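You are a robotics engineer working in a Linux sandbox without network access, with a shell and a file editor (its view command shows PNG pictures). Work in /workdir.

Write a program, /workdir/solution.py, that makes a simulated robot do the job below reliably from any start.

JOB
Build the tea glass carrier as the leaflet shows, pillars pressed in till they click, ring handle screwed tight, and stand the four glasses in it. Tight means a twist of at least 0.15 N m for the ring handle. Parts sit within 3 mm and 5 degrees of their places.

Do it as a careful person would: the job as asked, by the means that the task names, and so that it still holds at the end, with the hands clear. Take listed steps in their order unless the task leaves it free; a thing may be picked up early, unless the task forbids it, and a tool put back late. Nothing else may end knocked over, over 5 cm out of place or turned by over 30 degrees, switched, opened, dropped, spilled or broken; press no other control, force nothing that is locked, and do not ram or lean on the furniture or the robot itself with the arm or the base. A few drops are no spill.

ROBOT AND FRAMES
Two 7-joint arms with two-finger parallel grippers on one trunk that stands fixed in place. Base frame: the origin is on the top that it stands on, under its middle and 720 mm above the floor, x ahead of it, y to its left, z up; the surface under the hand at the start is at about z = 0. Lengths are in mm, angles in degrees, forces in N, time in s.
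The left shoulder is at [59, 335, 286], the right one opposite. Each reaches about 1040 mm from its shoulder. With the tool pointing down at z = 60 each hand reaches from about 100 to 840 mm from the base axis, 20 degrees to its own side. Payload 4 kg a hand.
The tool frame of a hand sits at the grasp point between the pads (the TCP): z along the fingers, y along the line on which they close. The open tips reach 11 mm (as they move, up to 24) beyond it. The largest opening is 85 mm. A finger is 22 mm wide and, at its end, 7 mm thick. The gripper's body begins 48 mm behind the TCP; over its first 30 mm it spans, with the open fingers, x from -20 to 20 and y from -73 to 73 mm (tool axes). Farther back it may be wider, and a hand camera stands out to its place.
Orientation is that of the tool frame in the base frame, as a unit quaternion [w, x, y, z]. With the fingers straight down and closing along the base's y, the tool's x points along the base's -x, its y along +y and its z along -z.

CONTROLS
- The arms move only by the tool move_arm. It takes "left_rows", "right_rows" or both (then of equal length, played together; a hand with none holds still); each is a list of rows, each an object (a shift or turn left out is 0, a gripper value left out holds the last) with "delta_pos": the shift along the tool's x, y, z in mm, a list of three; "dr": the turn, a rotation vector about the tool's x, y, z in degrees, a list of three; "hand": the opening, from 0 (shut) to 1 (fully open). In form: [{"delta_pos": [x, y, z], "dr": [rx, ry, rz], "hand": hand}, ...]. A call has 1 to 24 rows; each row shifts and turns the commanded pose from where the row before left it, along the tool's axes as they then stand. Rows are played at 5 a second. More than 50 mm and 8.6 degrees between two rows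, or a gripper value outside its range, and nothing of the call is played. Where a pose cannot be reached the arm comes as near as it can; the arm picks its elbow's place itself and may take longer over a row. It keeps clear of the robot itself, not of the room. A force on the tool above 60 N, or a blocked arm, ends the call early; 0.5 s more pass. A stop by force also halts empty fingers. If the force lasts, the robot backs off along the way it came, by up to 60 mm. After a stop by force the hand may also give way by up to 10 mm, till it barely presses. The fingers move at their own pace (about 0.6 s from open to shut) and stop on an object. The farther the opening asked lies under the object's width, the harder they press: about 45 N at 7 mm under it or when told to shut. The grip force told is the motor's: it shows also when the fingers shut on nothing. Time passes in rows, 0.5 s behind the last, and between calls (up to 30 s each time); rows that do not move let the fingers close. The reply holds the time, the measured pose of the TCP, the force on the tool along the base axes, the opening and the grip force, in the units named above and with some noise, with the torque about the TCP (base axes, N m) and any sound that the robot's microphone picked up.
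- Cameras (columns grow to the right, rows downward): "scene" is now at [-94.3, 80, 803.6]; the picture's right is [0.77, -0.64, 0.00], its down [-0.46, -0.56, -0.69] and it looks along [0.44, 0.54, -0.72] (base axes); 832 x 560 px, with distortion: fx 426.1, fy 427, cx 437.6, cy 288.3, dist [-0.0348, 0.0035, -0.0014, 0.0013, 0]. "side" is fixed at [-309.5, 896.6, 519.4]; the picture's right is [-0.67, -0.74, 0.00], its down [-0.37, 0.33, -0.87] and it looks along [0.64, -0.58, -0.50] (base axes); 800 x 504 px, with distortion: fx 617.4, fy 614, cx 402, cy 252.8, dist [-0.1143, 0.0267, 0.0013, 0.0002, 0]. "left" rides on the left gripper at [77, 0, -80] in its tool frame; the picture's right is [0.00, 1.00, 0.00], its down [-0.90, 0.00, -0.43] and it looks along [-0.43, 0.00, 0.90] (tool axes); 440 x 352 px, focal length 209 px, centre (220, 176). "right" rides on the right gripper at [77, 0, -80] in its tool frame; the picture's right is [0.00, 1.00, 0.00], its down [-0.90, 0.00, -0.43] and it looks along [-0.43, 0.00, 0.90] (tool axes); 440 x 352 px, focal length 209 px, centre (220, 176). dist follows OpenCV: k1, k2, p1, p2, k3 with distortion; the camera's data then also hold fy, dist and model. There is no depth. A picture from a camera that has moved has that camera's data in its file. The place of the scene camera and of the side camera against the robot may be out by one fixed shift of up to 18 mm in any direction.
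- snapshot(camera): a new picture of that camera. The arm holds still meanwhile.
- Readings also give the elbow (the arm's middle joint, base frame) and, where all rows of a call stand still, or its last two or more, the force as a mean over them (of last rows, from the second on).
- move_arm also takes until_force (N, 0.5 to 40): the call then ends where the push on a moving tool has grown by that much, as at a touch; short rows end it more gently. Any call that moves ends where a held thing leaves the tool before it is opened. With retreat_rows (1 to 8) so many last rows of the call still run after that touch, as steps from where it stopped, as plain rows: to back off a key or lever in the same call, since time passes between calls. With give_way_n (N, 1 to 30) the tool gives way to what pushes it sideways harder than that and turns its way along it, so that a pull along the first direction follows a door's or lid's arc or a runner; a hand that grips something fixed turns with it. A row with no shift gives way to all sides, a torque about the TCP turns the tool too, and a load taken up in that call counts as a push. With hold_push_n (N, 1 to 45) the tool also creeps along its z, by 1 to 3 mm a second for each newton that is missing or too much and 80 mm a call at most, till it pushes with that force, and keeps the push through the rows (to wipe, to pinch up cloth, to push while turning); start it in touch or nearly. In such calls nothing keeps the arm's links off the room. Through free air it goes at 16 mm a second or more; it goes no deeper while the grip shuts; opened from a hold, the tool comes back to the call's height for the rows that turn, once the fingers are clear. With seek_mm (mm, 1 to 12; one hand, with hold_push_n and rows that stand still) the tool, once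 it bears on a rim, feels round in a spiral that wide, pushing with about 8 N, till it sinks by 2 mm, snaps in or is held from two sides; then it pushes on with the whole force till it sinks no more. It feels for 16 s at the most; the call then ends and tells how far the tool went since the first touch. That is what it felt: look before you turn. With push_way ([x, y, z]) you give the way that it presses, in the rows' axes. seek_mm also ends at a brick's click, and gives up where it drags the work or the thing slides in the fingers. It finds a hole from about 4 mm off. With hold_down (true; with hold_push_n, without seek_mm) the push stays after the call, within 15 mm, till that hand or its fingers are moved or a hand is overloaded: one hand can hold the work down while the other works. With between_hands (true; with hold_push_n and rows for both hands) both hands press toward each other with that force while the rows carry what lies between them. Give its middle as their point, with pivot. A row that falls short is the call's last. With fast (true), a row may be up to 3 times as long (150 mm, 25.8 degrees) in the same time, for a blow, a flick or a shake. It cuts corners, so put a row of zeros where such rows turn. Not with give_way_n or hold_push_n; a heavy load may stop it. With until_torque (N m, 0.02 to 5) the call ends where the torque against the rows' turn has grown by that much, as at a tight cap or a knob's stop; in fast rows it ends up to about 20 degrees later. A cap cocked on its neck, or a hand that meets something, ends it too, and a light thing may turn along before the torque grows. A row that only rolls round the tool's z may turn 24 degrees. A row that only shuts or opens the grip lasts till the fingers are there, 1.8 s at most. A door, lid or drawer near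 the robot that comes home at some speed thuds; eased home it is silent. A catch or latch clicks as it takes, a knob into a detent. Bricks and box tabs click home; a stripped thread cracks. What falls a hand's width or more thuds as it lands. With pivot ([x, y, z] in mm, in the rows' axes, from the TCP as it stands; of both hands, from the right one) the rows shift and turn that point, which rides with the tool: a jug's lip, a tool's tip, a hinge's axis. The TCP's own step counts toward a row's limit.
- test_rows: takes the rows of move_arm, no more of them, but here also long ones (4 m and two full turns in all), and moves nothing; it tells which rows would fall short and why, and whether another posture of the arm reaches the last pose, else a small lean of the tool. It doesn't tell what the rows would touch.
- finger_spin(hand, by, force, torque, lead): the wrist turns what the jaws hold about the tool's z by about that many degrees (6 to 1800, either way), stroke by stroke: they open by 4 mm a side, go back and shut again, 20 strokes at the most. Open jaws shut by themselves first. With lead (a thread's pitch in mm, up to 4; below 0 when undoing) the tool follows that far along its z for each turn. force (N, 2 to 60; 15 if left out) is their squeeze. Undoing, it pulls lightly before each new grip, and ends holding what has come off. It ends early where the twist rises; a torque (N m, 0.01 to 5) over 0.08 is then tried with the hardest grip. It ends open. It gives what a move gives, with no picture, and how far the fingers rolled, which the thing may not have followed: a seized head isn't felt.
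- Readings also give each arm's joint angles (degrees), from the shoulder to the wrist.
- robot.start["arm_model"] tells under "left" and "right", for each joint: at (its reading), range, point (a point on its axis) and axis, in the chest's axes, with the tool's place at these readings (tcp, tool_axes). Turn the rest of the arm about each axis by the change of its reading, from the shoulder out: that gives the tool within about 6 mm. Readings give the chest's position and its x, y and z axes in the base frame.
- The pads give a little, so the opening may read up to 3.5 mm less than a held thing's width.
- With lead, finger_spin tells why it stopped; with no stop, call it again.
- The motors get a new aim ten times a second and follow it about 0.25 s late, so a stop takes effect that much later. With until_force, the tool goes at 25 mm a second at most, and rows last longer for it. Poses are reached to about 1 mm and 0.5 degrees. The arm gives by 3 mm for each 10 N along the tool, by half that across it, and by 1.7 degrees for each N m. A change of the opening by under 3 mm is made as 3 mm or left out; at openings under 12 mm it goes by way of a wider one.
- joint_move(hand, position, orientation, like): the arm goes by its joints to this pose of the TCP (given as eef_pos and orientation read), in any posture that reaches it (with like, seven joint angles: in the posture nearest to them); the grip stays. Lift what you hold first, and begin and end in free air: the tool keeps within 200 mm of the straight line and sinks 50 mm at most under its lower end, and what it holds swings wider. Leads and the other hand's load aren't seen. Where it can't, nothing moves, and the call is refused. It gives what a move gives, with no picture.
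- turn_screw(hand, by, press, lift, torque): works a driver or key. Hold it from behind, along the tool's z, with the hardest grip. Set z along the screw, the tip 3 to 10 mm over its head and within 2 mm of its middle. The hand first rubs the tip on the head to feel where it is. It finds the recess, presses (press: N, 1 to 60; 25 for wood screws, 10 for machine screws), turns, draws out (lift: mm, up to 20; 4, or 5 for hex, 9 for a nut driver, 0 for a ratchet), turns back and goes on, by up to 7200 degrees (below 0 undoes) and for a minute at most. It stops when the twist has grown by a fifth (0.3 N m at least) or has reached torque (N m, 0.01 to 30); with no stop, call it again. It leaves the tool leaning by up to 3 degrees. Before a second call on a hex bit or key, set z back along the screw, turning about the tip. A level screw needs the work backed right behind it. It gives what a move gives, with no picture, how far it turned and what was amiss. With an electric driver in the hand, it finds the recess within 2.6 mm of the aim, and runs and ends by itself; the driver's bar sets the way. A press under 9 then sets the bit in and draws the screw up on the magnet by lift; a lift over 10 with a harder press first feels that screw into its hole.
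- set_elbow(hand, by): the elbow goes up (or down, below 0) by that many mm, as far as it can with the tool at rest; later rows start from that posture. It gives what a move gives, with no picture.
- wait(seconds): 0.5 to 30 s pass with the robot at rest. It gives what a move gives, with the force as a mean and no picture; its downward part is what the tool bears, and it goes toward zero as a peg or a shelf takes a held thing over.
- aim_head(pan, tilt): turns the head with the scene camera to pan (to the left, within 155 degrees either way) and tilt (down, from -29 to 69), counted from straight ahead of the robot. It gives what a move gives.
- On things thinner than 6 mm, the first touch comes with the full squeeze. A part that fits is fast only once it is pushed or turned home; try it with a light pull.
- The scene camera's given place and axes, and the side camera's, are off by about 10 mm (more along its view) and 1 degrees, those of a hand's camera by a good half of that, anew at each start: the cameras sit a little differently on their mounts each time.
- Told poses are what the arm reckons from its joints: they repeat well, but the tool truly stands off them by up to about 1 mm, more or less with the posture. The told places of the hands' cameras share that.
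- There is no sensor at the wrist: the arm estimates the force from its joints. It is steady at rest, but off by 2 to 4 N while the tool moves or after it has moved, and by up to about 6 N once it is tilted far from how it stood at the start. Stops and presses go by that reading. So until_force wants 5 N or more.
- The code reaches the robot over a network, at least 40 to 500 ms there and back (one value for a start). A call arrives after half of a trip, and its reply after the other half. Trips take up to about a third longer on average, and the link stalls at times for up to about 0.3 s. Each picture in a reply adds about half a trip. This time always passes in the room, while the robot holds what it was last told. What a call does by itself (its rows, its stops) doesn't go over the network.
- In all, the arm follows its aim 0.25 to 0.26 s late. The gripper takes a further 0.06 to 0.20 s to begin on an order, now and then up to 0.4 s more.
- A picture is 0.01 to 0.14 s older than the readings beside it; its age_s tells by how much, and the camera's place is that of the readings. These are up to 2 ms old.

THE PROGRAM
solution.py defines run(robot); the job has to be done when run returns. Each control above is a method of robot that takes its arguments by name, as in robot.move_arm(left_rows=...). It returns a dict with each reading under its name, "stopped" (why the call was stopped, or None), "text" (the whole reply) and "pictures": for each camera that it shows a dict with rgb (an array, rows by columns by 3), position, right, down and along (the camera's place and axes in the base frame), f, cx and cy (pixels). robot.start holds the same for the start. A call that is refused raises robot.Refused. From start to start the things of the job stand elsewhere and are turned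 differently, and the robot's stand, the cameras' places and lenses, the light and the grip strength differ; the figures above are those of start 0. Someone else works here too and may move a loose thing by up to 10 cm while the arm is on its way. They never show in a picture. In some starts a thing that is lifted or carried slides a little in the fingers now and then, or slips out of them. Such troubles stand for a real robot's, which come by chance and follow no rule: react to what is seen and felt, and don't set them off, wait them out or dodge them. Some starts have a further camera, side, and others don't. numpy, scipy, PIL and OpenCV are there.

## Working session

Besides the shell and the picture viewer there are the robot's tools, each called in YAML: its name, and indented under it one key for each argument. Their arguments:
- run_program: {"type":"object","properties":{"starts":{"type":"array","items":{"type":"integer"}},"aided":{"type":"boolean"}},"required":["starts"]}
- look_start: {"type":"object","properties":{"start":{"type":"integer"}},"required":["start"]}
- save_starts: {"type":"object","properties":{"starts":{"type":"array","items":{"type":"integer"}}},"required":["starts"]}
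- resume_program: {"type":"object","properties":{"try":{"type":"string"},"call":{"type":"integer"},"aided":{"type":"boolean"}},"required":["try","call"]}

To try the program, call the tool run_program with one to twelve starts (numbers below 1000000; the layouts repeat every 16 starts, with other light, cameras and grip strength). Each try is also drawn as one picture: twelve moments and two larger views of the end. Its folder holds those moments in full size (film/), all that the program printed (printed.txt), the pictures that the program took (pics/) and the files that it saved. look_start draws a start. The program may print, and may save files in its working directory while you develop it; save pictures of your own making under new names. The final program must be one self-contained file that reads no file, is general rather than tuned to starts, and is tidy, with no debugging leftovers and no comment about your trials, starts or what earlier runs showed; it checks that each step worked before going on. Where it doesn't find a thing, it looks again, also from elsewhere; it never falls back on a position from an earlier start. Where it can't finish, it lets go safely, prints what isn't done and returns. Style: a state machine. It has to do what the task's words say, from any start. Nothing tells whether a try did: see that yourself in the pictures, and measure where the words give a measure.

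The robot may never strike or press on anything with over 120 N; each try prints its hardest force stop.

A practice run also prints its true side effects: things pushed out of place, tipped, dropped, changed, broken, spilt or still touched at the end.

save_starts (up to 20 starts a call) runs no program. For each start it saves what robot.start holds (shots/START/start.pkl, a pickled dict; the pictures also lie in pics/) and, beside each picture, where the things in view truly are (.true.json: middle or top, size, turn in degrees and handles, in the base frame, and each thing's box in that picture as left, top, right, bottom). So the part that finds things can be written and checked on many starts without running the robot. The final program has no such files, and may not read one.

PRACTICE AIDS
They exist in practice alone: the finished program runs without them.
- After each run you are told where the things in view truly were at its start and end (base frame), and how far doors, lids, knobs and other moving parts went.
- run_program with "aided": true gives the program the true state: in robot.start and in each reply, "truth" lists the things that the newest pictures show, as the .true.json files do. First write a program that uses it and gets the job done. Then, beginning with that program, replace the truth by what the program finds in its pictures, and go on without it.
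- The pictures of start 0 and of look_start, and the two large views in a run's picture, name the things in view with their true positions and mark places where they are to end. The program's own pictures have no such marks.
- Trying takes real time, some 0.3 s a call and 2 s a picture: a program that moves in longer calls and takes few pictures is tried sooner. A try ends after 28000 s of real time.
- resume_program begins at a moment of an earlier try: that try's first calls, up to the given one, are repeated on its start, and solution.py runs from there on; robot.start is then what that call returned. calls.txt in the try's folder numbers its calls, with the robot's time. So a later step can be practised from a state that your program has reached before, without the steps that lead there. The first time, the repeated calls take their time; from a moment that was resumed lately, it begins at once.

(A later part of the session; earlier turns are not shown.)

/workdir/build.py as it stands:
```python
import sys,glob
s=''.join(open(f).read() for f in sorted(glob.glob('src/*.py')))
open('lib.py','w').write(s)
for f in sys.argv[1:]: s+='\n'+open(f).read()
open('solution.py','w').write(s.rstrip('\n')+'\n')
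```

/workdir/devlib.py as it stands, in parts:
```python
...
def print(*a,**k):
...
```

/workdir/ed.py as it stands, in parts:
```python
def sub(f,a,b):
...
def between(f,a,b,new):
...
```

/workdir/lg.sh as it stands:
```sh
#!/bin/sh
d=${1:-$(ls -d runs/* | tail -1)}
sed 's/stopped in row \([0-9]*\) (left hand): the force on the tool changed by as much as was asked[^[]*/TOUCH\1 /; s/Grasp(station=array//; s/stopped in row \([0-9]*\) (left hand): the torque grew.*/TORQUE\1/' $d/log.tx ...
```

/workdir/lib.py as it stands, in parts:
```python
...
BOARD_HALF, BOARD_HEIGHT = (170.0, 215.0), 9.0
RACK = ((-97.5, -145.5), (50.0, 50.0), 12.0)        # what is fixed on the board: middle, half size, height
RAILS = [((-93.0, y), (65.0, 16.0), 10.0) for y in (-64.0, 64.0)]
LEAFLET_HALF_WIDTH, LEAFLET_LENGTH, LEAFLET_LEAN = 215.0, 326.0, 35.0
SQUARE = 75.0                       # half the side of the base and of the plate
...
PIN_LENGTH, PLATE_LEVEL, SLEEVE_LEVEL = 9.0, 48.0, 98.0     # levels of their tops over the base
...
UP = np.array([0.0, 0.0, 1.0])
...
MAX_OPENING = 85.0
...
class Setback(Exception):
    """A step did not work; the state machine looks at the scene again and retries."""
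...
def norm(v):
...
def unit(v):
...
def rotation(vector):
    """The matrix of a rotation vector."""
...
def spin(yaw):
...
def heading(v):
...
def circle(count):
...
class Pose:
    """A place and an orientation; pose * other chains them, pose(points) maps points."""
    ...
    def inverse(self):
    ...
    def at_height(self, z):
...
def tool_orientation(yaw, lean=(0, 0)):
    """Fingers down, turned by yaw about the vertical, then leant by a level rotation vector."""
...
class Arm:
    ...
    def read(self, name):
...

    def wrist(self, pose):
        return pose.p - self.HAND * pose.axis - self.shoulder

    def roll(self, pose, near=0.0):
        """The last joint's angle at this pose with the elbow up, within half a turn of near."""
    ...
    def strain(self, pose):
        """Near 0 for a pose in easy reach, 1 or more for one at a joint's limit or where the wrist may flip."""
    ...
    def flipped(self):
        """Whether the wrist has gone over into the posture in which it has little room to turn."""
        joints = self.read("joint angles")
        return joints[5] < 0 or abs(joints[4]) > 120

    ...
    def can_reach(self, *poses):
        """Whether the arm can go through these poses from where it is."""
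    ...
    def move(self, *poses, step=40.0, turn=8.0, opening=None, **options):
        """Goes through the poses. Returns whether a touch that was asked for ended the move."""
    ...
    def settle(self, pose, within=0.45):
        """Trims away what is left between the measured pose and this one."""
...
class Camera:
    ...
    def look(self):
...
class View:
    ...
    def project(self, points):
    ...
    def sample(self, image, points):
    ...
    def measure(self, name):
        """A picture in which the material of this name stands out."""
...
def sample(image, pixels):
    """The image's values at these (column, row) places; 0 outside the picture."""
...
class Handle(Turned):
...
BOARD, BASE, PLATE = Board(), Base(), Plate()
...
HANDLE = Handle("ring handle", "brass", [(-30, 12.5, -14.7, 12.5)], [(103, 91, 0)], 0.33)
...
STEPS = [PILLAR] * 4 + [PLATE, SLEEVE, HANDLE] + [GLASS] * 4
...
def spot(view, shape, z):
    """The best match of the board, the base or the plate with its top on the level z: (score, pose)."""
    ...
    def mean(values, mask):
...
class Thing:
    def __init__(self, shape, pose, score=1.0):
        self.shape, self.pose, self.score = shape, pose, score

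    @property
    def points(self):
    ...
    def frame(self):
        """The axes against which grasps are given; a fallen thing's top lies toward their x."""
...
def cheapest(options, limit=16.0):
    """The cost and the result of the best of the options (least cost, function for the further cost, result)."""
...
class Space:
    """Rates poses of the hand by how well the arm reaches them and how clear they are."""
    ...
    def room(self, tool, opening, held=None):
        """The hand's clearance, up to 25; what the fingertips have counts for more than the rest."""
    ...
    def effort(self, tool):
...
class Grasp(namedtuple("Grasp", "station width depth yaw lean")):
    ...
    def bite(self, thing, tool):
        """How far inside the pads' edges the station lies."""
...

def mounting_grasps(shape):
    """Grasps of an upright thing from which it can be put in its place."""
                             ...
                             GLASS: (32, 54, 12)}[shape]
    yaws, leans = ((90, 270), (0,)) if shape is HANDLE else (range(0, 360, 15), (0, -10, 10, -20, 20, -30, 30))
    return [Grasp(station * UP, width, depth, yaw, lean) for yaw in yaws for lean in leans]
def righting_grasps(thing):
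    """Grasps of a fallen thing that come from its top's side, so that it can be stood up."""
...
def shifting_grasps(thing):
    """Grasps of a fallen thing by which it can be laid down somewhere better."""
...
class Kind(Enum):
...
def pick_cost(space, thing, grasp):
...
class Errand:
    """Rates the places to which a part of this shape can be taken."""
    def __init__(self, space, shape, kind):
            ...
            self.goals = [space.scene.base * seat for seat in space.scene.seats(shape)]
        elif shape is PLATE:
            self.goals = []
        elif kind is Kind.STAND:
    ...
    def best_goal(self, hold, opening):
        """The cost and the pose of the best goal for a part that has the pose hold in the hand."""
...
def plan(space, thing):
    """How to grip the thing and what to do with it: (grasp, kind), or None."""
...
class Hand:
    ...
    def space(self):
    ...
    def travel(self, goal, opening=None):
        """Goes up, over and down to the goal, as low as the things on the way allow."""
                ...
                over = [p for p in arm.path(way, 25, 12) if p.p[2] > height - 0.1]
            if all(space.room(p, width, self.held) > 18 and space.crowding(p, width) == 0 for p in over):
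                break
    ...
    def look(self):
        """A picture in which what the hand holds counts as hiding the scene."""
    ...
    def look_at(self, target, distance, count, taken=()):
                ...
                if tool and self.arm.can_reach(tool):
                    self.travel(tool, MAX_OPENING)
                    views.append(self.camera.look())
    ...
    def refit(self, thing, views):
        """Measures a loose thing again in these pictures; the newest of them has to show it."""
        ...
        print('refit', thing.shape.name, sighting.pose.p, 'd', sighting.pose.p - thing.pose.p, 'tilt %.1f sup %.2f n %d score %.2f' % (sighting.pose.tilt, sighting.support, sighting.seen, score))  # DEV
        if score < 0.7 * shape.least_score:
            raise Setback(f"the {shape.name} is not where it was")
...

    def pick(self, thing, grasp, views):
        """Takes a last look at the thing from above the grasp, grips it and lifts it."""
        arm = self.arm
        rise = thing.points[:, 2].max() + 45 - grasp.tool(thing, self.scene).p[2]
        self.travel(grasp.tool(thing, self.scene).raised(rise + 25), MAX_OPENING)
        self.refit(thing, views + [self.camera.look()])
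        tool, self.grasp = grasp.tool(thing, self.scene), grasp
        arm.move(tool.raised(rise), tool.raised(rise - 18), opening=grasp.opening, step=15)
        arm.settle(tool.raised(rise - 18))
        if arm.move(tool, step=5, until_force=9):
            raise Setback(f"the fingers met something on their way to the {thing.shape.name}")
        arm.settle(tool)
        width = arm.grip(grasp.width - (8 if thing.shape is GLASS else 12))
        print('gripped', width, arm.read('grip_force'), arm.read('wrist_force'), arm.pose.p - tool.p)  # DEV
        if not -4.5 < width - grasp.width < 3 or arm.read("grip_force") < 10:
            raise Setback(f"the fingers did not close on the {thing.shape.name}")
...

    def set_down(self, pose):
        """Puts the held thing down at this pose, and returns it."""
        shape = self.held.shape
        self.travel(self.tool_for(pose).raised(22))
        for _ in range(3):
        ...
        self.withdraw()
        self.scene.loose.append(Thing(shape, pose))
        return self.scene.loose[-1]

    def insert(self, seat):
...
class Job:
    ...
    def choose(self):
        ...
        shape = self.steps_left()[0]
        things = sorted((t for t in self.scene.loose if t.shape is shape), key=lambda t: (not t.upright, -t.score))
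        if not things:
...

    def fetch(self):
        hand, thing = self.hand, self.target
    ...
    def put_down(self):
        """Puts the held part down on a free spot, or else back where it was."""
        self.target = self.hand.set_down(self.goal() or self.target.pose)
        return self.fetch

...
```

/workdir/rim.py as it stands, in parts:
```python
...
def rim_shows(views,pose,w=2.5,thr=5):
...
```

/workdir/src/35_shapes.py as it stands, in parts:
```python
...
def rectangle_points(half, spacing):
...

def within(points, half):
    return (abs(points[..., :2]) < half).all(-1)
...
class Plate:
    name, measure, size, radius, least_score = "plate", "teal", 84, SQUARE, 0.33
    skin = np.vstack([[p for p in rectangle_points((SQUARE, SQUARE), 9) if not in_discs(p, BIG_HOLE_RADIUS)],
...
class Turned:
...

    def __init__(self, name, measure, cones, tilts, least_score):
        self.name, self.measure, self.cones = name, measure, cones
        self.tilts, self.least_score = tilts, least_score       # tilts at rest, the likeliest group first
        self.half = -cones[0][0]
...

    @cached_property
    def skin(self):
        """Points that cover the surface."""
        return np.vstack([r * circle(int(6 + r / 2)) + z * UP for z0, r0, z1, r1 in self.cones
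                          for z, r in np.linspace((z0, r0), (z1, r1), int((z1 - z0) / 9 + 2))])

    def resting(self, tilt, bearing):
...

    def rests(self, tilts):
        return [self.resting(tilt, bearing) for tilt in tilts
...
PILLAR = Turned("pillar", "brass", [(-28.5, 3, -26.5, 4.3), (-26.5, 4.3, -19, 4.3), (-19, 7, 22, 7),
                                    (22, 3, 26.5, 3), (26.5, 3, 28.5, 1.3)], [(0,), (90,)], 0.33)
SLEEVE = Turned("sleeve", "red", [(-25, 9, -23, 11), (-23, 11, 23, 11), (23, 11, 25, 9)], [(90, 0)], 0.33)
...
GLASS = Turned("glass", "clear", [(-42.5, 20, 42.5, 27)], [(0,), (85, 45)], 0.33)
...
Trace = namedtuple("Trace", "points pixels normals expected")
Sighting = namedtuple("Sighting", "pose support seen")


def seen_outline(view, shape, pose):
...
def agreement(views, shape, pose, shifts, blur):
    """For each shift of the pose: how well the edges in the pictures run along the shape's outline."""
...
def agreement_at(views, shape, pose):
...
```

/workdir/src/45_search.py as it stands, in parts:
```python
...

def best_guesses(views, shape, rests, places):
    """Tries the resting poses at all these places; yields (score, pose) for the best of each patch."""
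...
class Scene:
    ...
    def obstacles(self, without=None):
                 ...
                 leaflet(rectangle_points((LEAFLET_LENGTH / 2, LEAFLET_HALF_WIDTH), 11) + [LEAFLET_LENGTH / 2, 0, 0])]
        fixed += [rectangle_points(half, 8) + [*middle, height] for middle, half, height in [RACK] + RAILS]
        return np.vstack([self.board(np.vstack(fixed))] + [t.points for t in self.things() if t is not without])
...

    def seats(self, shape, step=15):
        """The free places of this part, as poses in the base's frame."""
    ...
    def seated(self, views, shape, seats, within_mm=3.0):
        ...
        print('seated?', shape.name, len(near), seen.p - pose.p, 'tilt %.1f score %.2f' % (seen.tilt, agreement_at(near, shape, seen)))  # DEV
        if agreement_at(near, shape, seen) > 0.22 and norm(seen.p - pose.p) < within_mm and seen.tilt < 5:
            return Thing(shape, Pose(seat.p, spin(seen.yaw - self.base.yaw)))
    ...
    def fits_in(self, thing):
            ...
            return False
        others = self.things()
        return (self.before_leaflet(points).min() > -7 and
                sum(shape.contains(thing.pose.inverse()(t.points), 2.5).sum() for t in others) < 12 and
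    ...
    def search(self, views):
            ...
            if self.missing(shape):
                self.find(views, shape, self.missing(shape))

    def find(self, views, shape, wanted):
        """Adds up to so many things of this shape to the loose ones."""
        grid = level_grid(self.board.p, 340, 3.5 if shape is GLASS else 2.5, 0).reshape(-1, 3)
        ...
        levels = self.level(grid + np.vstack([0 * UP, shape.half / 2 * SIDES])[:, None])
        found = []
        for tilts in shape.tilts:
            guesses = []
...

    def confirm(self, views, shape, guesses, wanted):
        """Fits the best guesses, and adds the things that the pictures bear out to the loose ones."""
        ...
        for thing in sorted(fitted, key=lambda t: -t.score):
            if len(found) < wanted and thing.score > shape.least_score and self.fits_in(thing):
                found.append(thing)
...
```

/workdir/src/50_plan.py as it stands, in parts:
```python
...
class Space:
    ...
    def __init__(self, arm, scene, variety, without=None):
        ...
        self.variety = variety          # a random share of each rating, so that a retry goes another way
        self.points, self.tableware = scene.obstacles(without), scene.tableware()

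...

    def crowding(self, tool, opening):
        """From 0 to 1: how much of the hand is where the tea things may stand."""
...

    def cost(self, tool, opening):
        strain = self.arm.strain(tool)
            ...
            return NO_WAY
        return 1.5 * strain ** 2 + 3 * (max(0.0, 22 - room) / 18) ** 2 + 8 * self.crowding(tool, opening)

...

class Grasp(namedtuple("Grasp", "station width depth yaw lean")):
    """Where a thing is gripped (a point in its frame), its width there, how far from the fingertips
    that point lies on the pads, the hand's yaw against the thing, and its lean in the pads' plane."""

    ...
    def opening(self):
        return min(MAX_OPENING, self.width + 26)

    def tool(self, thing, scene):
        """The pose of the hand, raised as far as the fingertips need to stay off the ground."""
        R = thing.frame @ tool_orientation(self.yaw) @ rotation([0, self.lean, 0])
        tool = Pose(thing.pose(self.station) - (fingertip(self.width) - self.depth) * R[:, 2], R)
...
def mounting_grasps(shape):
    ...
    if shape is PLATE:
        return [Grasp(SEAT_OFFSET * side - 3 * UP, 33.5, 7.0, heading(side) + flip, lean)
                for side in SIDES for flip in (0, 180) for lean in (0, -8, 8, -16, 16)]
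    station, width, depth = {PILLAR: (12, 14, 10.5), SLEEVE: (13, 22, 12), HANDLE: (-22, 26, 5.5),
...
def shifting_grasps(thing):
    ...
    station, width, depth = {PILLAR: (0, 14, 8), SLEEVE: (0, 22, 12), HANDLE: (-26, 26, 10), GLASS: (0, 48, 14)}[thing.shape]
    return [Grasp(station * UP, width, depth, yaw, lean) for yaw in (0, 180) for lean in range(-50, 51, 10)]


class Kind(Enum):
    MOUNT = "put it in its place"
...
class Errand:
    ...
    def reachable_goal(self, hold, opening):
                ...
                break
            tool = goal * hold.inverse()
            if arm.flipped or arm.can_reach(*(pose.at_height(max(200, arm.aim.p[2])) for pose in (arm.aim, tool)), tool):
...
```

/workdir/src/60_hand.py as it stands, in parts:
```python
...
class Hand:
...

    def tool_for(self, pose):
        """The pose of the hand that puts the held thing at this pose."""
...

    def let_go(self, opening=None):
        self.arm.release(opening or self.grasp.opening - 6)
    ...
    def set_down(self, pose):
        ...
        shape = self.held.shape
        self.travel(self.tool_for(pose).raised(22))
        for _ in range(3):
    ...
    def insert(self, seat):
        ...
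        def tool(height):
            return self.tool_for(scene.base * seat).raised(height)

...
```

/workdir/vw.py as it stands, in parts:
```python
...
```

```bash
cd /workdir && cp -r src src_v2 && cat ed.py && python3 - <<'E'
from ed import *
sub('10_core','''LEAFLET_HALF_WIDTH,''','''TEA_THINGS = [((110.0, 355.0), (252.0, 80.0), 122.0), ((138.0, 385.0), (224.0, 80.0), 168.0),       # beside the board
              ((100.0, -325.0), (240.0, 70.0), 14.0), ((260.0, -320.0), (105.0, 70.0), 98.0),
              ((220.0, -430.0), (145.0, 70.0), 130.0)]
LEAFLET_HALF_WIDTH,''')
sub('20_arm','''    def wrist(self, pose):''','''    @cached_property
    def column(self):
        """Points of the arm's own foot and shoulder."""
        return np.vstack([(46 if drop > 60 else 54) * circle(20) + self.shoulder - drop * UP for drop in range(-45, 286, 15)])

    def wrist(self, pose):''')
sub('20_arm','''        """Whether the wrist has gone over into the posture in which it has little room to turn."""
        joints = self.read("joint angles")
        return joints[5] < 0 or abs(joints[4]) > 120''','''        """Whether the wrist or the shoulder has gone over into a posture with little room to turn."""
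        joints = self.read("joint angles")
        return joints[5] < 0 or abs(joints[[0, 2, 4]]).max() > 125''')
sub('35_shapes','''def within(points, half):''','''def block_points(middle, half, height, spacing):
    """Points on the top and the sides of a block that stands on the level 0."""
    top = rectangle_points(half, spacing)
    rim = top[~within(top, np.subtract(half, 1))]
    return np.vstack([top] + [rim - drop * UP for drop in np.arange(spacing, height, spacing)]) + [*middle, height]


def within(points, half):''')
between('45_search','        fixed += [rectangle_points(half, 8)','    def seats(','''        fixed += [block_points(*block, 8) for block in [RACK] + RAILS]
        fixed += [block_points(*block, 17) - BOARD_HEIGHT * UP for block in TEA_THINGS]
        return np.vstack([self.board(np.vstack(fixed))] + [t.points for t in self.things() if t is not without])

''')
sub('45_search','''        if agreement_at(near, shape, seen) > 0.22 and norm(seen.p - pose.p) < within_mm and seen.tilt < 5:''',
'''        shows = rim_shows(near, seen) > 0.33 if shape is GLASS else agreement_at(near, shape, seen) > 0.3
        if shape is GLASS: print('rim %.2f' % rim_shows(near, seen))  # DEV
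        if shows and norm(seen.p - pose.p) < within_mm and seen.tilt < 5:''')
sub('45_search','''def best_guesses(''','''def rim_shows(views, pose):
    """The share of a glass's rim that shows as a thin dark line, which the edge of an empty hole does not."""
    shown = seen = 0
    for view in views:
        pixels = view.project(pose(GLASS.radius * circle(36) + GLASS.half * UP))
        normals = unit(np.roll(pixels, 1, 0) - np.roll(pixels, -1, 0))[:, ::-1] * [1, -1]
        profile = sample(view.measure("clear"), pixels[:, None] + np.linspace(-4, 4, 17)[:, None] * normals[:, None])
        depth = (np.minimum(profile[:, :-10], profile[:, 10:]) - profile[:, 5:-5]).max(1)
        free = sample(view.free(), pixels) > 0.99
        shown, seen = shown + (free & (depth > 6)).sum(), seen + free.sum()
    return shown / (seen + 4)


def best_guesses(''')
sub('45_search','''        others = self.things()
''','''        if any(within(self.board.inverse()(points) - [*middle, 0], half).mean() > 0.3 for middle, half, _ in TEA_THINGS):
            return False
        others = self.things()
''')
between('45_search','        found = []\n        for tilts in shape.tilts:','    def confirm(','''        candidates = []
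        for tilts in shape.tilts:
            guesses = []
            for level in np.unique(levels):
                places = grid[(levels == level).any(0)] + level * UP
                if shape is PILLAR and tilts == (0,) and level > BOARD_HEIGHT:
                    places = places - PIN_LENGTH * UP
                if shape is not GLASS:
                    places = places[shows_colour(views, shape, places + shape.half * UP * (0.4 if tilts[0] else 1)) > 0.4]
                if len(places):
                    guesses += best_guesses(views, shape, shape.rests(tilts), places)
            candidates += self.fit_guesses(views, shape, guesses)
            least = shape.least_score if tilts is shape.tilts[-1] else SURE_SCORE
            for thing in sorted(candidates, key=lambda t: -t.score):
                if self.missing(shape) and thing.score > least and self.fits_in(thing):
                    self.loose.append(thing)
            if not self.missing(shape):
                break

''')
s=open('src/45_search.py').read()
s=s[:s.index('    def confirm(')]+'''    def fit_guesses(self, views, shape, guesses):
        """The things that the best of these guesses give when they are fitted to the pictures."""
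        tried, fitted = [], []
        for score, pose in sorted(guesses, key=lambda guess: -guess[0]):
            if score < 0.15 or len(tried) == 10 * self.missing(shape) + 10:
                break
            if sum(norm(pose.p - p) < 1.5 * shape.radius for p in tried) < 4 and self.before_leaflet(pose.p) > 0:
                tried.append(pose.p)
                near = nearest_views(views, pose.p)
                if len(near) > 1:
                    sighting = fit_pose(near, shape, pose, LEVEL if pose.tilt < 1 else LOOSE)
                    fitted.append(Thing(shape, sighting.pose, agreement_at(near, shape, sighting.pose)))
        return fitted


'''
s=s.replace("self.find(views, shape, self.missing(shape))","self.find(views, shape)").replace('''    def find(self, views, shape, wanted):
        """Adds up to so many things of this shape to the loose ones."""''','''    def find(self, views, shape):
        """Adds the missing things of this shape to the loose ones, as far as the pictures bear them out."""''')
s=s.replace("shape.least_score","LEAST_SCORE")
open('src/45_search.py','w').write(s)
s=open('src/35_shapes.py').read()
s=s.replace('name, measure, size, radius, least_score = "plate", "teal", 84, SQUARE, 0.33','name, measure, size, radius = "plate", "teal", 84, SQUARE')
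s=s.replace(", tilts, least_score):",", tilts):").replace("self.tilts, self.least_score = tilts, least_score       # tilts at rest","self.tilts = tilts          # at rest").replace("], 0.33)","])")
s=s.replace('''Sighting = namedtuple("Sighting", "pose support seen")
''','''Sighting = namedtuple("Sighting", "pose support seen")
LEAST_SCORE, SURE_SCORE = 0.33, 0.43        # of agreement()
''')
open('src/35_shapes.py','w').write(s)
sub('60_hand','0.7 * shape.least_score','0.7 * LEAST_SCORE')
sub('60_hand',' > 18 and space.crowding(p, width) == 0 for p in over',' > 18 for p in over')
# planner
sub('50_plan','''        self.points, self.tableware = scene.obstacles(without), scene.tableware()''','''        self.points = np.vstack([scene.obstacles(without), arm.column])''')
between('50_plan','    def crowding(','    def cost(','')
sub('50_plan',' + 8 * self.crowding(tool, opening)','')
sub('50_plan','''class Grasp(namedtuple("Grasp", "station width depth yaw lean")):
    """Where a thing is gripped (a point in its frame), its width there, how far from the fingertips
    that point lies on the pads, the hand's yaw against the thing, and its lean in the pads' plane."""''','''class Grasp(namedtuple("Grasp", "station width depth yaw lean bank", defaults=[0])):
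    """Where a thing is gripped (a point in its frame), its width there, how far from the fingertips
    that point lies on the pads, the hand's yaw against the thing, its lean in the pads' plane, and
    how far it is banked round a lying thing."""''')
sub('50_plan','R = thing.frame @ tool_orientation(self.yaw) @','R = thing.frame @ rotation([self.bank, 0, 0]) @ tool_orientation(self.yaw) @')
sub('50_plan','''heading(side) + flip, lean)
                for side in SIDES for flip in (0, 180) for lean in (0, -8, 8, -16, 16)]''','''heading(side) + 180, lean)
                for side in SIDES for lean in (0, -8, 8, -16, 16)]''')
sub('50_plan','''    return [Grasp(station * UP, width, depth, yaw, lean) for yaw in (0, 180) for lean in range(-50, 51, 10)]''','''    return [Grasp(station * UP, width, depth, yaw, lean, bank) for yaw in (0, 180) for lean in range(-50, 51, 10)
            for bank in (0, -12, 12, -24, 24)]''')
E
python3 build.py devlib.py; sed -n '/^def plan/,$p' src/50_plan.py | head -5; grep -n "least_score\|crowding\|tableware" src/*.py
```

```text
def sub(f,a,b):
    f='src/'+f+'.py';s=open(f).read();assert s.count(a)>=1,(f,a);open(f,'w').write(s.replace(a,b,1))
def between(f,a,b,new):
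    f='src/'+f+'.py';s=open(f).read();i=s.index(a);j=s.index(b,i+1) if b else len(s);open(f,'w').write(s[:i]+new+s[j:])
def plan(space, thing):
    """How to grip the thing and what to do with it: (grasp, kind), or None."""
    if thing.upright:
        kinds = [(Kind.MOUNT, mounting_grasps(thing.shape), 16)]
    else:
```

```bash
cd /workdir && python3 - <<'E'
from ed import *
between('50_plan','def plan(space, thing):',None,'''def plan(space, thing):
    """How to grip the thing and what to do with it: (grasp, kind), or None.

    A thing that is hard to get at is first taken to a better spot.
    """
    if thing.upright:
        direct, detour = (Kind.MOUNT, mounting_grasps(thing.shape)), (Kind.STAND, mounting_grasps(thing.shape, 40))
    else:
        direct = (Kind.MOUNT if thing.shape is PILLAR else Kind.STAND, righting_grasps(thing))
        detour = (Kind.LAY, shifting_grasps(thing))
    for (kind, grasps), limit in ((direct, 7 + 5 * thing.moves), (detour, 16), (direct, 16)):
        errand, options = Errand(Space(space.arm, space.scene, space.variety, thing), thing.shape, kind), []
        for grasp in grasps:
            tool = grasp.tool(thing, space.scene)
            least = pick_cost(space, thing, grasp) + space.effort(tool) + abs(grasp.bank) / 10
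            least += abs(grasp.lean) / 15 if thing.upright or kind is Kind.LAY else 0
            goal = partial(errand.best_goal, tool.inverse() * thing.pose, grasp.opening)
            options.append((least, cache(lambda goal=goal: goal()[0]), grasp))
        for _ in range(16):
            total, grasp = cheapest(options, limit)
            print(kind.name, 'cost', total)  # DEV
            if not grasp:
                break
            tool = grasp.tool(thing, space.scene)
            if space.arm.can_reach(tool.at_height(max(200, space.arm.aim.p[2])), tool):
                return grasp, kind
            options = [option for option in options if option[2] is not grasp]
    return None


''')
sub('50_plan','def mounting_grasps(shape):','def mounting_grasps(shape, most_lean=30):')
sub('50_plan','(0, -10, 10, -20, 20, -30, 30))','range(-most_lean, most_lean + 1, 10))')
sub('50_plan','''        elif shape is PLATE:
            self.goals = []''','''        elif shape is PLATE or shape is PILLAR and kind is Kind.STAND:
            self.goals = []''')
sub('45_search','''        self.shape, self.pose, self.score = shape, pose, score
''','''        self.shape, self.pose, self.score = shape, pose, score
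        self.moves = 0              # how often the hand has set it down
''')
between('60_hand','    def set_down(self, pose):','        self.travel(','''    def set_down(self, pose):
        """Puts the held thing down at this pose."""
        shape = self.held.shape
''')
sub('60_hand','''        self.scene.loose.append(Thing(shape, pose))
        return self.scene.loose[-1]
''','')
sub('70_job','''        self.target = self.hand.set_down(self.goal() or self.target.pose)
''','''        thing = self.target
        pose = self.goal() or thing.pose
        self.hand.set_down(pose)
        thing.pose, thing.moves = pose, thing.moves + 1
        self.scene.loose.append(thing)
''')
between('70_job','        things = sorted(','    def fetch','''        things = [t for t in self.scene.loose if t.shape is shape]
        if not things:
            raise Setback(f"no {shape.name} is in sight")
        things.sort(key=lambda t: (t.score < SURE_SCORE, not t.upright, -t.score))
        first = self.setbacks // 2 % len(things)
        self.target = next((t for t in things[first:-1] if plan(self.hand.space(), t)), things[-1])
        return self.fetch

''')
E
python3 build.py devlib.py; cat > sim2.py <<'E'
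from st import *
def go(f,verbose=2):
    sc,arm=load(f);out=[]
    left=STEPS[len(sc.mounted):]
    for sh in left:
        c=[t for t in sc.loose if t.shape is sh]
        if not c: out.append('missing '+sh.name);continue
        th=sorted(c,key=lambda t:(not t.upright,-t.pose.p[0]))[0]
        for k in range(4):
            t=time.time();p=plan(Space(arm,sc,0),th)
            if not p: out.append('NO PLAN %s %s'%(sh.name,th.pose.p));break
            g,kind=p;tool=g.tool(th,sc);hold=tool.inverse()*th.pose;c=LOG[-1][2];sc.loose.remove(th);goal=Errand(Space(arm,sc,0),sh,kind).best_goal(hold,g.opening)[1];sc.loose.append(th);t2=goal*hold.inverse()
            if c>verbose or kind!=Kind.MOUNT or time.time()-t>4: out.append('%s %s (%d,%d) c%.1f lean %d bank %d bite %.1f -> (%d,%d) %.0fs'%(sh.name[:5],kind.name,*th.pose.p[:2],c,g.lean,g.bank,g.bite(th,tool),*goal.p[:2],time.time()-t))
            th.pose=goal;th.moves+=1
            if kind==Kind.MOUNT:break
        sc.loose.remove(th);sc.mounted.append(Thing(sh,sc.base.inverse()*th.pose))
    return f+'\n   '+'\n   '.join(out)
if __name__=='__main__':
    from multiprocessing import Pool
    for o in Pool(6).imap(go,sorted(f for a in sys.argv[1:] for f in glob.glob(f'runs/{a}*/state00.txt'))): print(o)
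E
nproc; OMP_NUM_THREADS=1 python3 sim2.py 017
```

```text
2
runs/017_start48/state00.txt
   ring  STAND (397,288) c3.3 lean 55 bank 0 bite 4.4 -> (440,258) 2s
   glass MOUNT (383,582) c1.2 lean -10 bank 0 bite 11.0 -> (469,465) 4s
   glass MOUNT (309,605) c1.5 lean -10 bank 0 bite 11.0 -> (468,385) 6s
   glass STAND (551,560) c1.3 lean 10 bank 0 bite 11.0 -> (401,261) 0s
   glass MOUNT (401,261) c1.2 lean -10 bank 0 bite 11.0 -> (388,385) 5s
   glass STAND (107,595) c1.5 lean -35 bank 0 bite 11.0 -> (401,261) 1s
runs/017_start49/state00.txt
   ring  LAY (512,48) c4.5 lean 0 bank 0 bite 2.7 -> (391,60) 1s
   ring  STAND (391,60) c1.3 lean -40 bank 0 bite 4.6 -> (392,59) 1s
   glass MOUNT (469,380) c1.0 lean -10 bank 0 bite 11.0 -> (468,265) 4s
   glass MOUNT (298,379) c1.2 lean -10 bank 0 bite 11.0 -> (387,185) 4s
   glass MOUNT (183,398) c2.6 lean -20 bank 0 bite 11.0 -> (388,265) 1s
runs/017_start50/state00.txt
   ring  LAY (383,32) c1.0 lean 0 bank 0 bite 10.0 -> (392,59) 2s
   ring  STAND (392,59) c1.3 lean -40 bank 0 bite 4.6 -> (393,57) 1s
   glass MOUNT (298,379) c1.2 lean -10 bank 0 bite 11.0 -> (388,184) 4s
   glass MOUNT (201,347) c2.4 lean -20 bank 0 bite 11.0 -> (388,264) 1s
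runs/017_start51/state00.txt
   sleev LAY (538,20) c1.7 lean 0 bank 0 bite 9.7 -> (348,40) 1s
   sleev STAND (348,40) c1.2 lean -30 bank 0 bite 6.2 -> (348,41) 1s
   ring  LAY (411,0) c1.1 lean 0 bank 0 bite 10.0 -> (394,10) 2s
   ring  STAND (394,10) c1.0 lean -40 bank 0 bite 4.6 -> (394,8) 0s
   glass MOUNT (205,339) c2.1 lean -20 bank 0 bite 11.0 -> (389,135) 1s
   glass STAND (546,320) c1.1 lean 5 bank 0 bite 11.0 -> (449,11) 1s
   glass MOUNT (449,11) c1.5 lean -10 bank 0 bite 11.0 -> (389,215) 5s
runs/017_start52/state00.txt
   ring  LAY (489,55) c1.0 lean 0 bank 0 bite 10.0 -> (392,60) 2s
   ring  STAND (392,60) c0.9 lean -40 bank 0 bite 4.6 -> (393,59) 0s
   glass MOUNT (401,364) c1.0 lean -10 bank 0 bite 11.0 -> (469,265) 6s
   glass MOUNT (298,380) c1.2 lean -10 bank 0 bite 11.0 -> (468,185) 4s
   glass MOUNT (192,397) c2.1 lean -20 bank 0 bite 11.0 -> (388,185) 1s
   glass STAND (549,369) c1.2 lean 5 bank 0 bite 11.0 -> (448,61) 1s
   glass MOUNT (448,61) c1.4 lean -10 bank 0 bite 11.0 -> (389,265) 5s
runs/017_start53/state00.txt
   ring  STAND (366,69) c1.3 lean -40 bank 0 bite 4.5 -> (394,58) 1s
   glass MOUNT (495,388) c1.0 lean -10 bank 0 bite 11.0 -> (469,264) 6s
   glass MOUNT (306,350) c1.2 lean -10 bank 0 bite 11.0 -> (389,184) 4s
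   glass MOUNT (198,396) c2.1 lean -20 bank 0 bite 11.0 -> (389,264) 1s
runs/017_start54/state00.txt
   ring  STAND (394,80) c1.3 lean -40 bank 0 bite 4.4 -> (394,107) 1s
   glass MOUNT (299,429) c1.3 lean -10 bank 0 bite 11.0 -> (389,234) 4s
runs/017_start55/state00.txt
   ring  LAY (392,15) c2.0 lean -10 bank 0 bite 9.6 -> (393,59) 2s
   ring  STAND (393,59) c0.9 lean -40 bank 0 bite 4.6 -> (393,58) 0s
   glass MOUNT (470,381) c1.0 lean -10 bank 0 bite 11.0 -> (469,265) 5s
   glass MOUNT (384,379) c1.1 lean -10 bank 0 bite 11.0 -> (468,185) 5s
   glass MOUNT (189,386) c2.5 lean -20 bank 0 bite 11.0 -> (389,265) 1s
runs/017_start56/state00.txt
   ring  LAY (420,103) c5.3 lean 0 bank 24 bite 3.1 -> (393,60) 2s
   ring  STAND (393,60) c0.9 lean -40 bank 0 bite 4.6 -> (393,58) 0s
   glass MOUNT (498,361) c1.0 lean -10 bank 0 bite 11.0 -> (469,265) 6s
   glass MOUNT (382,395) c1.1 lean -10 bank 0 bite 11.0 -> (468,185) 5s
   glass MOUNT (209,406) c2.0 lean -20 bank 0 bite 11.0 -> (389,265) 0s
runs/017_start58/state00.txt
   ring  LAY (401,60) c0.8 lean 0 bank 0 bite 10.0 -> (393,59) 2s
   ring  STAND (393,59) c0.9 lean -40 bank 0 bite 4.6 -> (394,57) 0s
   glass MOUNT (404,367) c1.1 lean -10 bank 0 bite 11.0 -> (469,184) 5s
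   glass LAY (123,425) c7.0 lean 10 bank 24 bite 9.1 -> (401,59) 1s
   glass STAND (401,59) c0.8 lean -20 bank 0 bite 11.0 -> (449,60) 0s
runs/017_start59/state00.txt
   ring  LAY (454,-9) c4.3 lean 0 bank 0 bite 4.2 -> (343,9) 2s
   ring  STAND (343,9) c1.1 lean -40 bank 0 bite 4.6 -> (344,7) 0s
   glass MOUNT (340,356) c1.0 lean -10 bank 0 bite 11.0 -> (418,214) 6s
   glass MOUNT (162,329) c2.7 lean -30 bank 0 bite 11.0 -> (338,134) 1s
   glass STAND (498,344) c1.2 lean 5 bank 0 bite 11.0 -> (351,10) 0s
runs/017_start63/state00.txt
   ring  LAY (483,19) c4.1 lean 10 bank 0 bite 9.7 -> (393,59) 2s
   ring  STAND (393,59) c1.3 lean -40 bank 0 bite 4.6 -> (394,57) 1s
   glass MOUNT (506,340) c1.0 lean -10 bank 0 bite 11.0 -> (468,264) 4s
   glass LAY (129,404) c5.8 lean -30 bank 12 bite 11.0 -> (402,60) 1s
   glass STAND (402,60) c0.8 lean -20 bank 0 bite 11.0 -> (449,60) 0s
```

```bash
cd /workdir && ./lg.sh runs/017_start59 | grep -a -B8 "did not close on the ring" | cut -c1-140; python3 - <<'E'
from st import *
for f in ('runs/017_start59/state06.txt','runs/017_start49/state06.txt','runs/017_start63/state06.txt'):
    sc,arm=load(f);sp=Space(arm,sc,0)
    th=[t for t in sc.loose if t.shape is HANDLE][0];print(th.pose.p,th.pose.axis*10,th.pose([0,0,-26]),th.frame[:,1]*10,sc.board.inverse()(th.pose([0,0,-26])))
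    for g in shifting_grasps(th):
        t=g.tool(th,sc)
        if g.lean==0 and g.yaw==180: print(g.bank,t.axis,'bite %.1f room %.1f strain %.2f cost %.1f'%(g.bite(th,t),sp.room(t,g.opening),arm.strain(t),pick_cost(sp,th,g)))
E
python3 - <<'E'
from vw import *
import re
L=open('runs/017_start59/log.txt').read();i=L.index('did not close on the ring');n=int(re.findall(r'v(\d+) true',L[:i])[-1])
ims=[]
for k in (n-2,n-1,n):
    v=view('runs/017_start59/view%03d.pkl'%k);im=cv2.resize(np.clip(v.d['pic']['rgb'].astype(float)**0.7*5.3,0,255).astype(np.uint8),None,fx=3,fy=3)
    c=(3*v.project(np.array([454,-10,18.]))).astype(int);ims.append(np.pad(im,((200,200),(200,200),(0,0)))[c[1]:c[1]+400,c[0]:c[0]+400])
cv2.imwrite('v/e.png',np.hstack(ims)[:,:,::-1])
E
```

```text
refit ring handle [454.73 -10.15  17.71] d [ 0.57 -0.7  -0.22] tilt 105.9 sup 0.86 n 232 score 0.67
      v75 true-est [ 0.3  0.1 -0.7] tilt 106/105.9
STAND cost 100.0
LAY cost 5.097924148683578
plan LAY ([ -0.,  -0., -26.]), width=26, depth=10, yaw=180, lean=0)
refit ring handle [454.62 -10.    17.79] d [-0.11  0.15  0.09] tilt 106.1 sup 0.81 n 312 score 0.64
      v76 true-est [ 0.4 -0.  -0.8] tilt 106/106.1
gripped 21.1 32.7 [-1.6  1.9  2.1] [ 0.38 -0.13  2.96]
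Setback: the fingers did not close on the ring handle.
[454.2  -9.4  17.9] [ 4.3 -8.7 -2.6] [443.   13.1  24.6] [ 7.5  5.  -4.4] [ 150.8 -161.7   15.6]
0 [-0.4 -0.2 -0.9] bite 4.2 room 4.5 strain 0.00 cost 3.4
-12 [-0.5 -0.3 -0.8] bite 0.7 room 3.3 strain 0.00 cost 100.0
12 [-0.2 -0.1 -1. ] bite 9.6 room 4.7 strain 0.00 cost 2.8
-24 [-0.6 -0.4 -0.6] bite -0.2 room 0.0 strain 0.00 cost 100.0
24 [-0. -0. -1.] bite 10.0 room 18.6 strain 0.00 cost 0.1
[512.5  48.9  12.6] [-5.1  8.6  0.1] [525.9  26.6  12.4] [-8.6 -5.1  0.4] [ 185.9 -198.5    3.4]
0 [-0. -0. -1.] bite 2.7 room 8.0 strain 0.55 cost 4.0
-12 [ 0.1  0.1 -1. ] bite -1.0 room 5.9 strain 0.83 cost 100.0
12 [-0.2 -0.1 -1. ] bite 5.9 room 3.5 strain 0.49 cost 3.5
-24 [ 0.3  0.2 -0.9] bite -5.4 room 3.6 strain 1.22 cost 100.0
24 [-0.4 -0.2 -0.9] bite 1.2 room 0.0 strain 0.42 cost 100.0
[484.3  19.7  12.4] [-1.6  9.9  0.3] [488.5  -6.   11.7] [-9.9 -1.6 -0.1] [ 146.5 -230.7    2.7]
0 [ 0.  0. -1.] bite 10.0 room 0.4 strain 0.08 cost 100.0
-12 [ 0.2  0.  -1. ] bite 6.3 room 0.4 strain 0.42 cost 100.0
12 [-0.2 -0.  -1. ] bite 6.6 room 0.4 strain 0.03 cost 100.0
-24 [ 0.4  0.1 -0.9] bite 1.3 room 0.4 strain 0.88 cost 100.0
24 [-0.4 -0.1 -0.9] bite 1.6 room 0.4 strain 0.00 cost 100.0
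```

View /workdir/v/e.png

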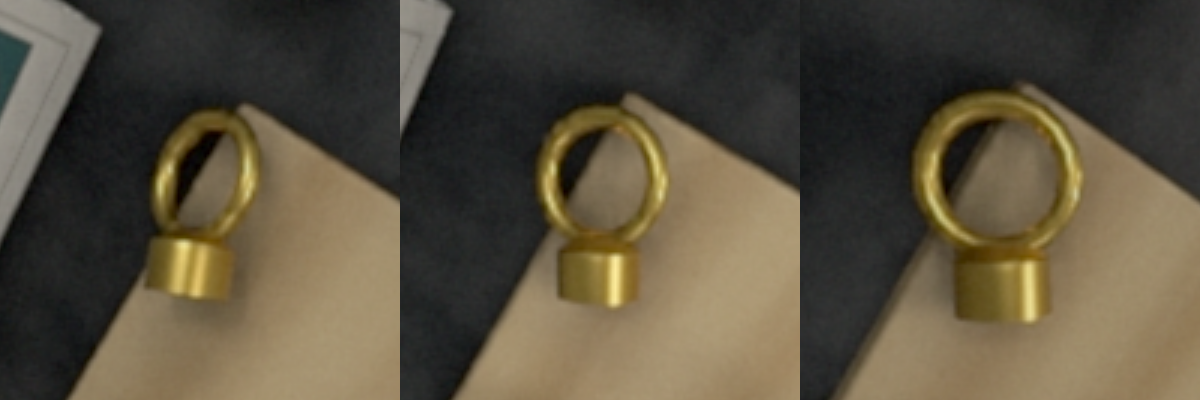

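```bash
cd /workdir && python3 - <<'E'
from ed import *
sub('50_plan','for bank in (0, -12, 12, -24, 24)]','for bank in range(-28, 29, 7)]')
sub('50_plan','+ abs(grasp.bank) / 10','+ 6 * abs(tool.R[2, 1])')
sub('50_plan','return min(MAX_OPENING, self.width + 26)','return min(MAX_OPENING, self.width + (18 if self.bank else 26))')
sub('50_plan','''class Kind(Enum):''','''def tool_for(pose, hold):
    """The pose of the hand that takes a thing, held like this, to this pose; a lying one may stay rolled."""
    if pose.tilt > 45:
        across = unit(np.cross(hold.axis, UP))
        hold = Pose(hold.p, np.c_[np.cross(across, hold.axis), across, hold.axis])
    return pose * hold.inverse()


class Kind(Enum):''')
s=open('src/50_plan.py').read().replace('tool = goal * hold.inverse()','tool = tool_for(goal, hold)');open('src/50_plan.py','w').write(s)
between('60_hand','    def tool_for(self, pose):','    def let_go','')
s=open('src/60_hand.py').read().replace('self.tool_for(pose)','tool_for(pose, self.held.pose)').replace('self.tool_for(scene.base * seat)','tool_for(scene.base * seat, self.held.pose)');open('src/60_hand.py','w').write(s)
E
python3 build.py devlib.py; sed -i 's/t2=goal\*hold.inverse()/t2=tool_for(goal,hold)/' sim2.py; OMP_NUM_THREADS=1 python3 sim2.py 017_start49 017_start5[1689] 017_start63 | grep -v MOUNT
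```

```text
runs/017_start49/state00.txt
   ring  LAY (512,48) c4.4 lean 0 bank 7 bite 4.5 -> (391,60) 2s
   ring  STAND (391,60) c1.3 lean -40 bank 0 bite 4.6 -> (392,59) 1s
runs/017_start51/state00.txt
   sleev LAY (538,20) c1.7 lean 0 bank 0 bite 9.7 -> (348,40) 2s
   sleev STAND (348,40) c1.2 lean -30 bank 0 bite 6.2 -> (348,41) 1s
   ring  LAY (411,0) c1.2 lean 0 bank 0 bite 10.0 -> (394,10) 3s
   ring  STAND (394,10) c1.0 lean -40 bank 0 bite 4.6 -> (394,8) 0s
   glass STAND (546,320) c1.1 lean 5 bank 0 bite 11.0 -> (449,11) 1s
runs/017_start56/state00.txt
   ring  LAY (420,103) c4.8 lean 0 bank 21 bite 4.5 -> (393,60) 3s
   ring  STAND (393,60) c0.9 lean -40 bank 0 bite 4.6 -> (393,58) 0s
runs/017_start58/state00.txt
   ring  LAY (401,60) c1.0 lean 0 bank 0 bite 10.0 -> (393,59) 3s
   ring  STAND (393,59) c0.9 lean -40 bank 0 bite 4.6 -> (394,57) 1s
   glass LAY (123,425) c5.8 lean 0 bank 28 bite 8.6 -> (414,388) 1s
   glass STAND (414,388) c0.8 lean -20 bank 0 bite 11.0 -> (449,60) 0s
runs/017_start59/state00.txt
   ring  LAY (454,-9) c1.4 lean 0 bank 28 bite 10.0 -> (343,9) 2s
   ring  STAND (343,9) c1.1 lean -40 bank 0 bite 4.6 -> (344,7) 1s
   glass STAND (498,344) c1.2 lean 5 bank 0 bite 11.0 -> (351,10) 1s
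runs/017_start63/state00.txt
   ring  LAY (483,19) c4.1 lean 10 bank 0 bite 9.7 -> (393,59) 3s
   ring  STAND (393,59) c1.3 lean -40 bank 0 bite 4.6 -> (394,57) 1s
   glass LAY (129,404) c7.3 lean -30 bank 7 bite 11.0 -> (461,60) 2s
   glass STAND (461,60) c1.0 lean -20 bank 0 bite 11.0 -> (449,60) 0s
```

```bash
cd /workdir && python3 - <<'E'
from ed import *
sub('50_plan','''        hold = Pose(hold.p, np.c_[np.cross(across, hold.axis), across, hold.axis])
''','''        hold = Pose(hold.p, np.c_[np.cross(across, hold.axis), across, hold.axis])
        pose = Pose(pose.p, spin(heading(pose.axis)) @ rotation([0, pose.tilt, 0]))
''')
between('60_hand','    def pick(self','        if arm.move(tool, step=5, until_force=9)','''    def pick(self, thing, grasp, views):
        """Comes down on the thing, keeping it in sight, grips it and lifts it."""
        arm, self.grasp = self.arm, grasp

        def hover(height):
            return grasp.tool(thing, self.scene).at_height(thing.points[:, 2].max() + height)

        self.travel(hover(70), MAX_OPENING)
        views = views + [self.camera.look()]
        self.refit(thing, views)
        arm.move(hover(45), hover(27), opening=grasp.opening, step=15)
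        self.refit(thing, views + [self.camera.look()])
        arm.settle(hover(27))
        tool = grasp.tool(thing, self.scene)
''')
E
python3 build.py devlib.py
```

```text
(no output)
```

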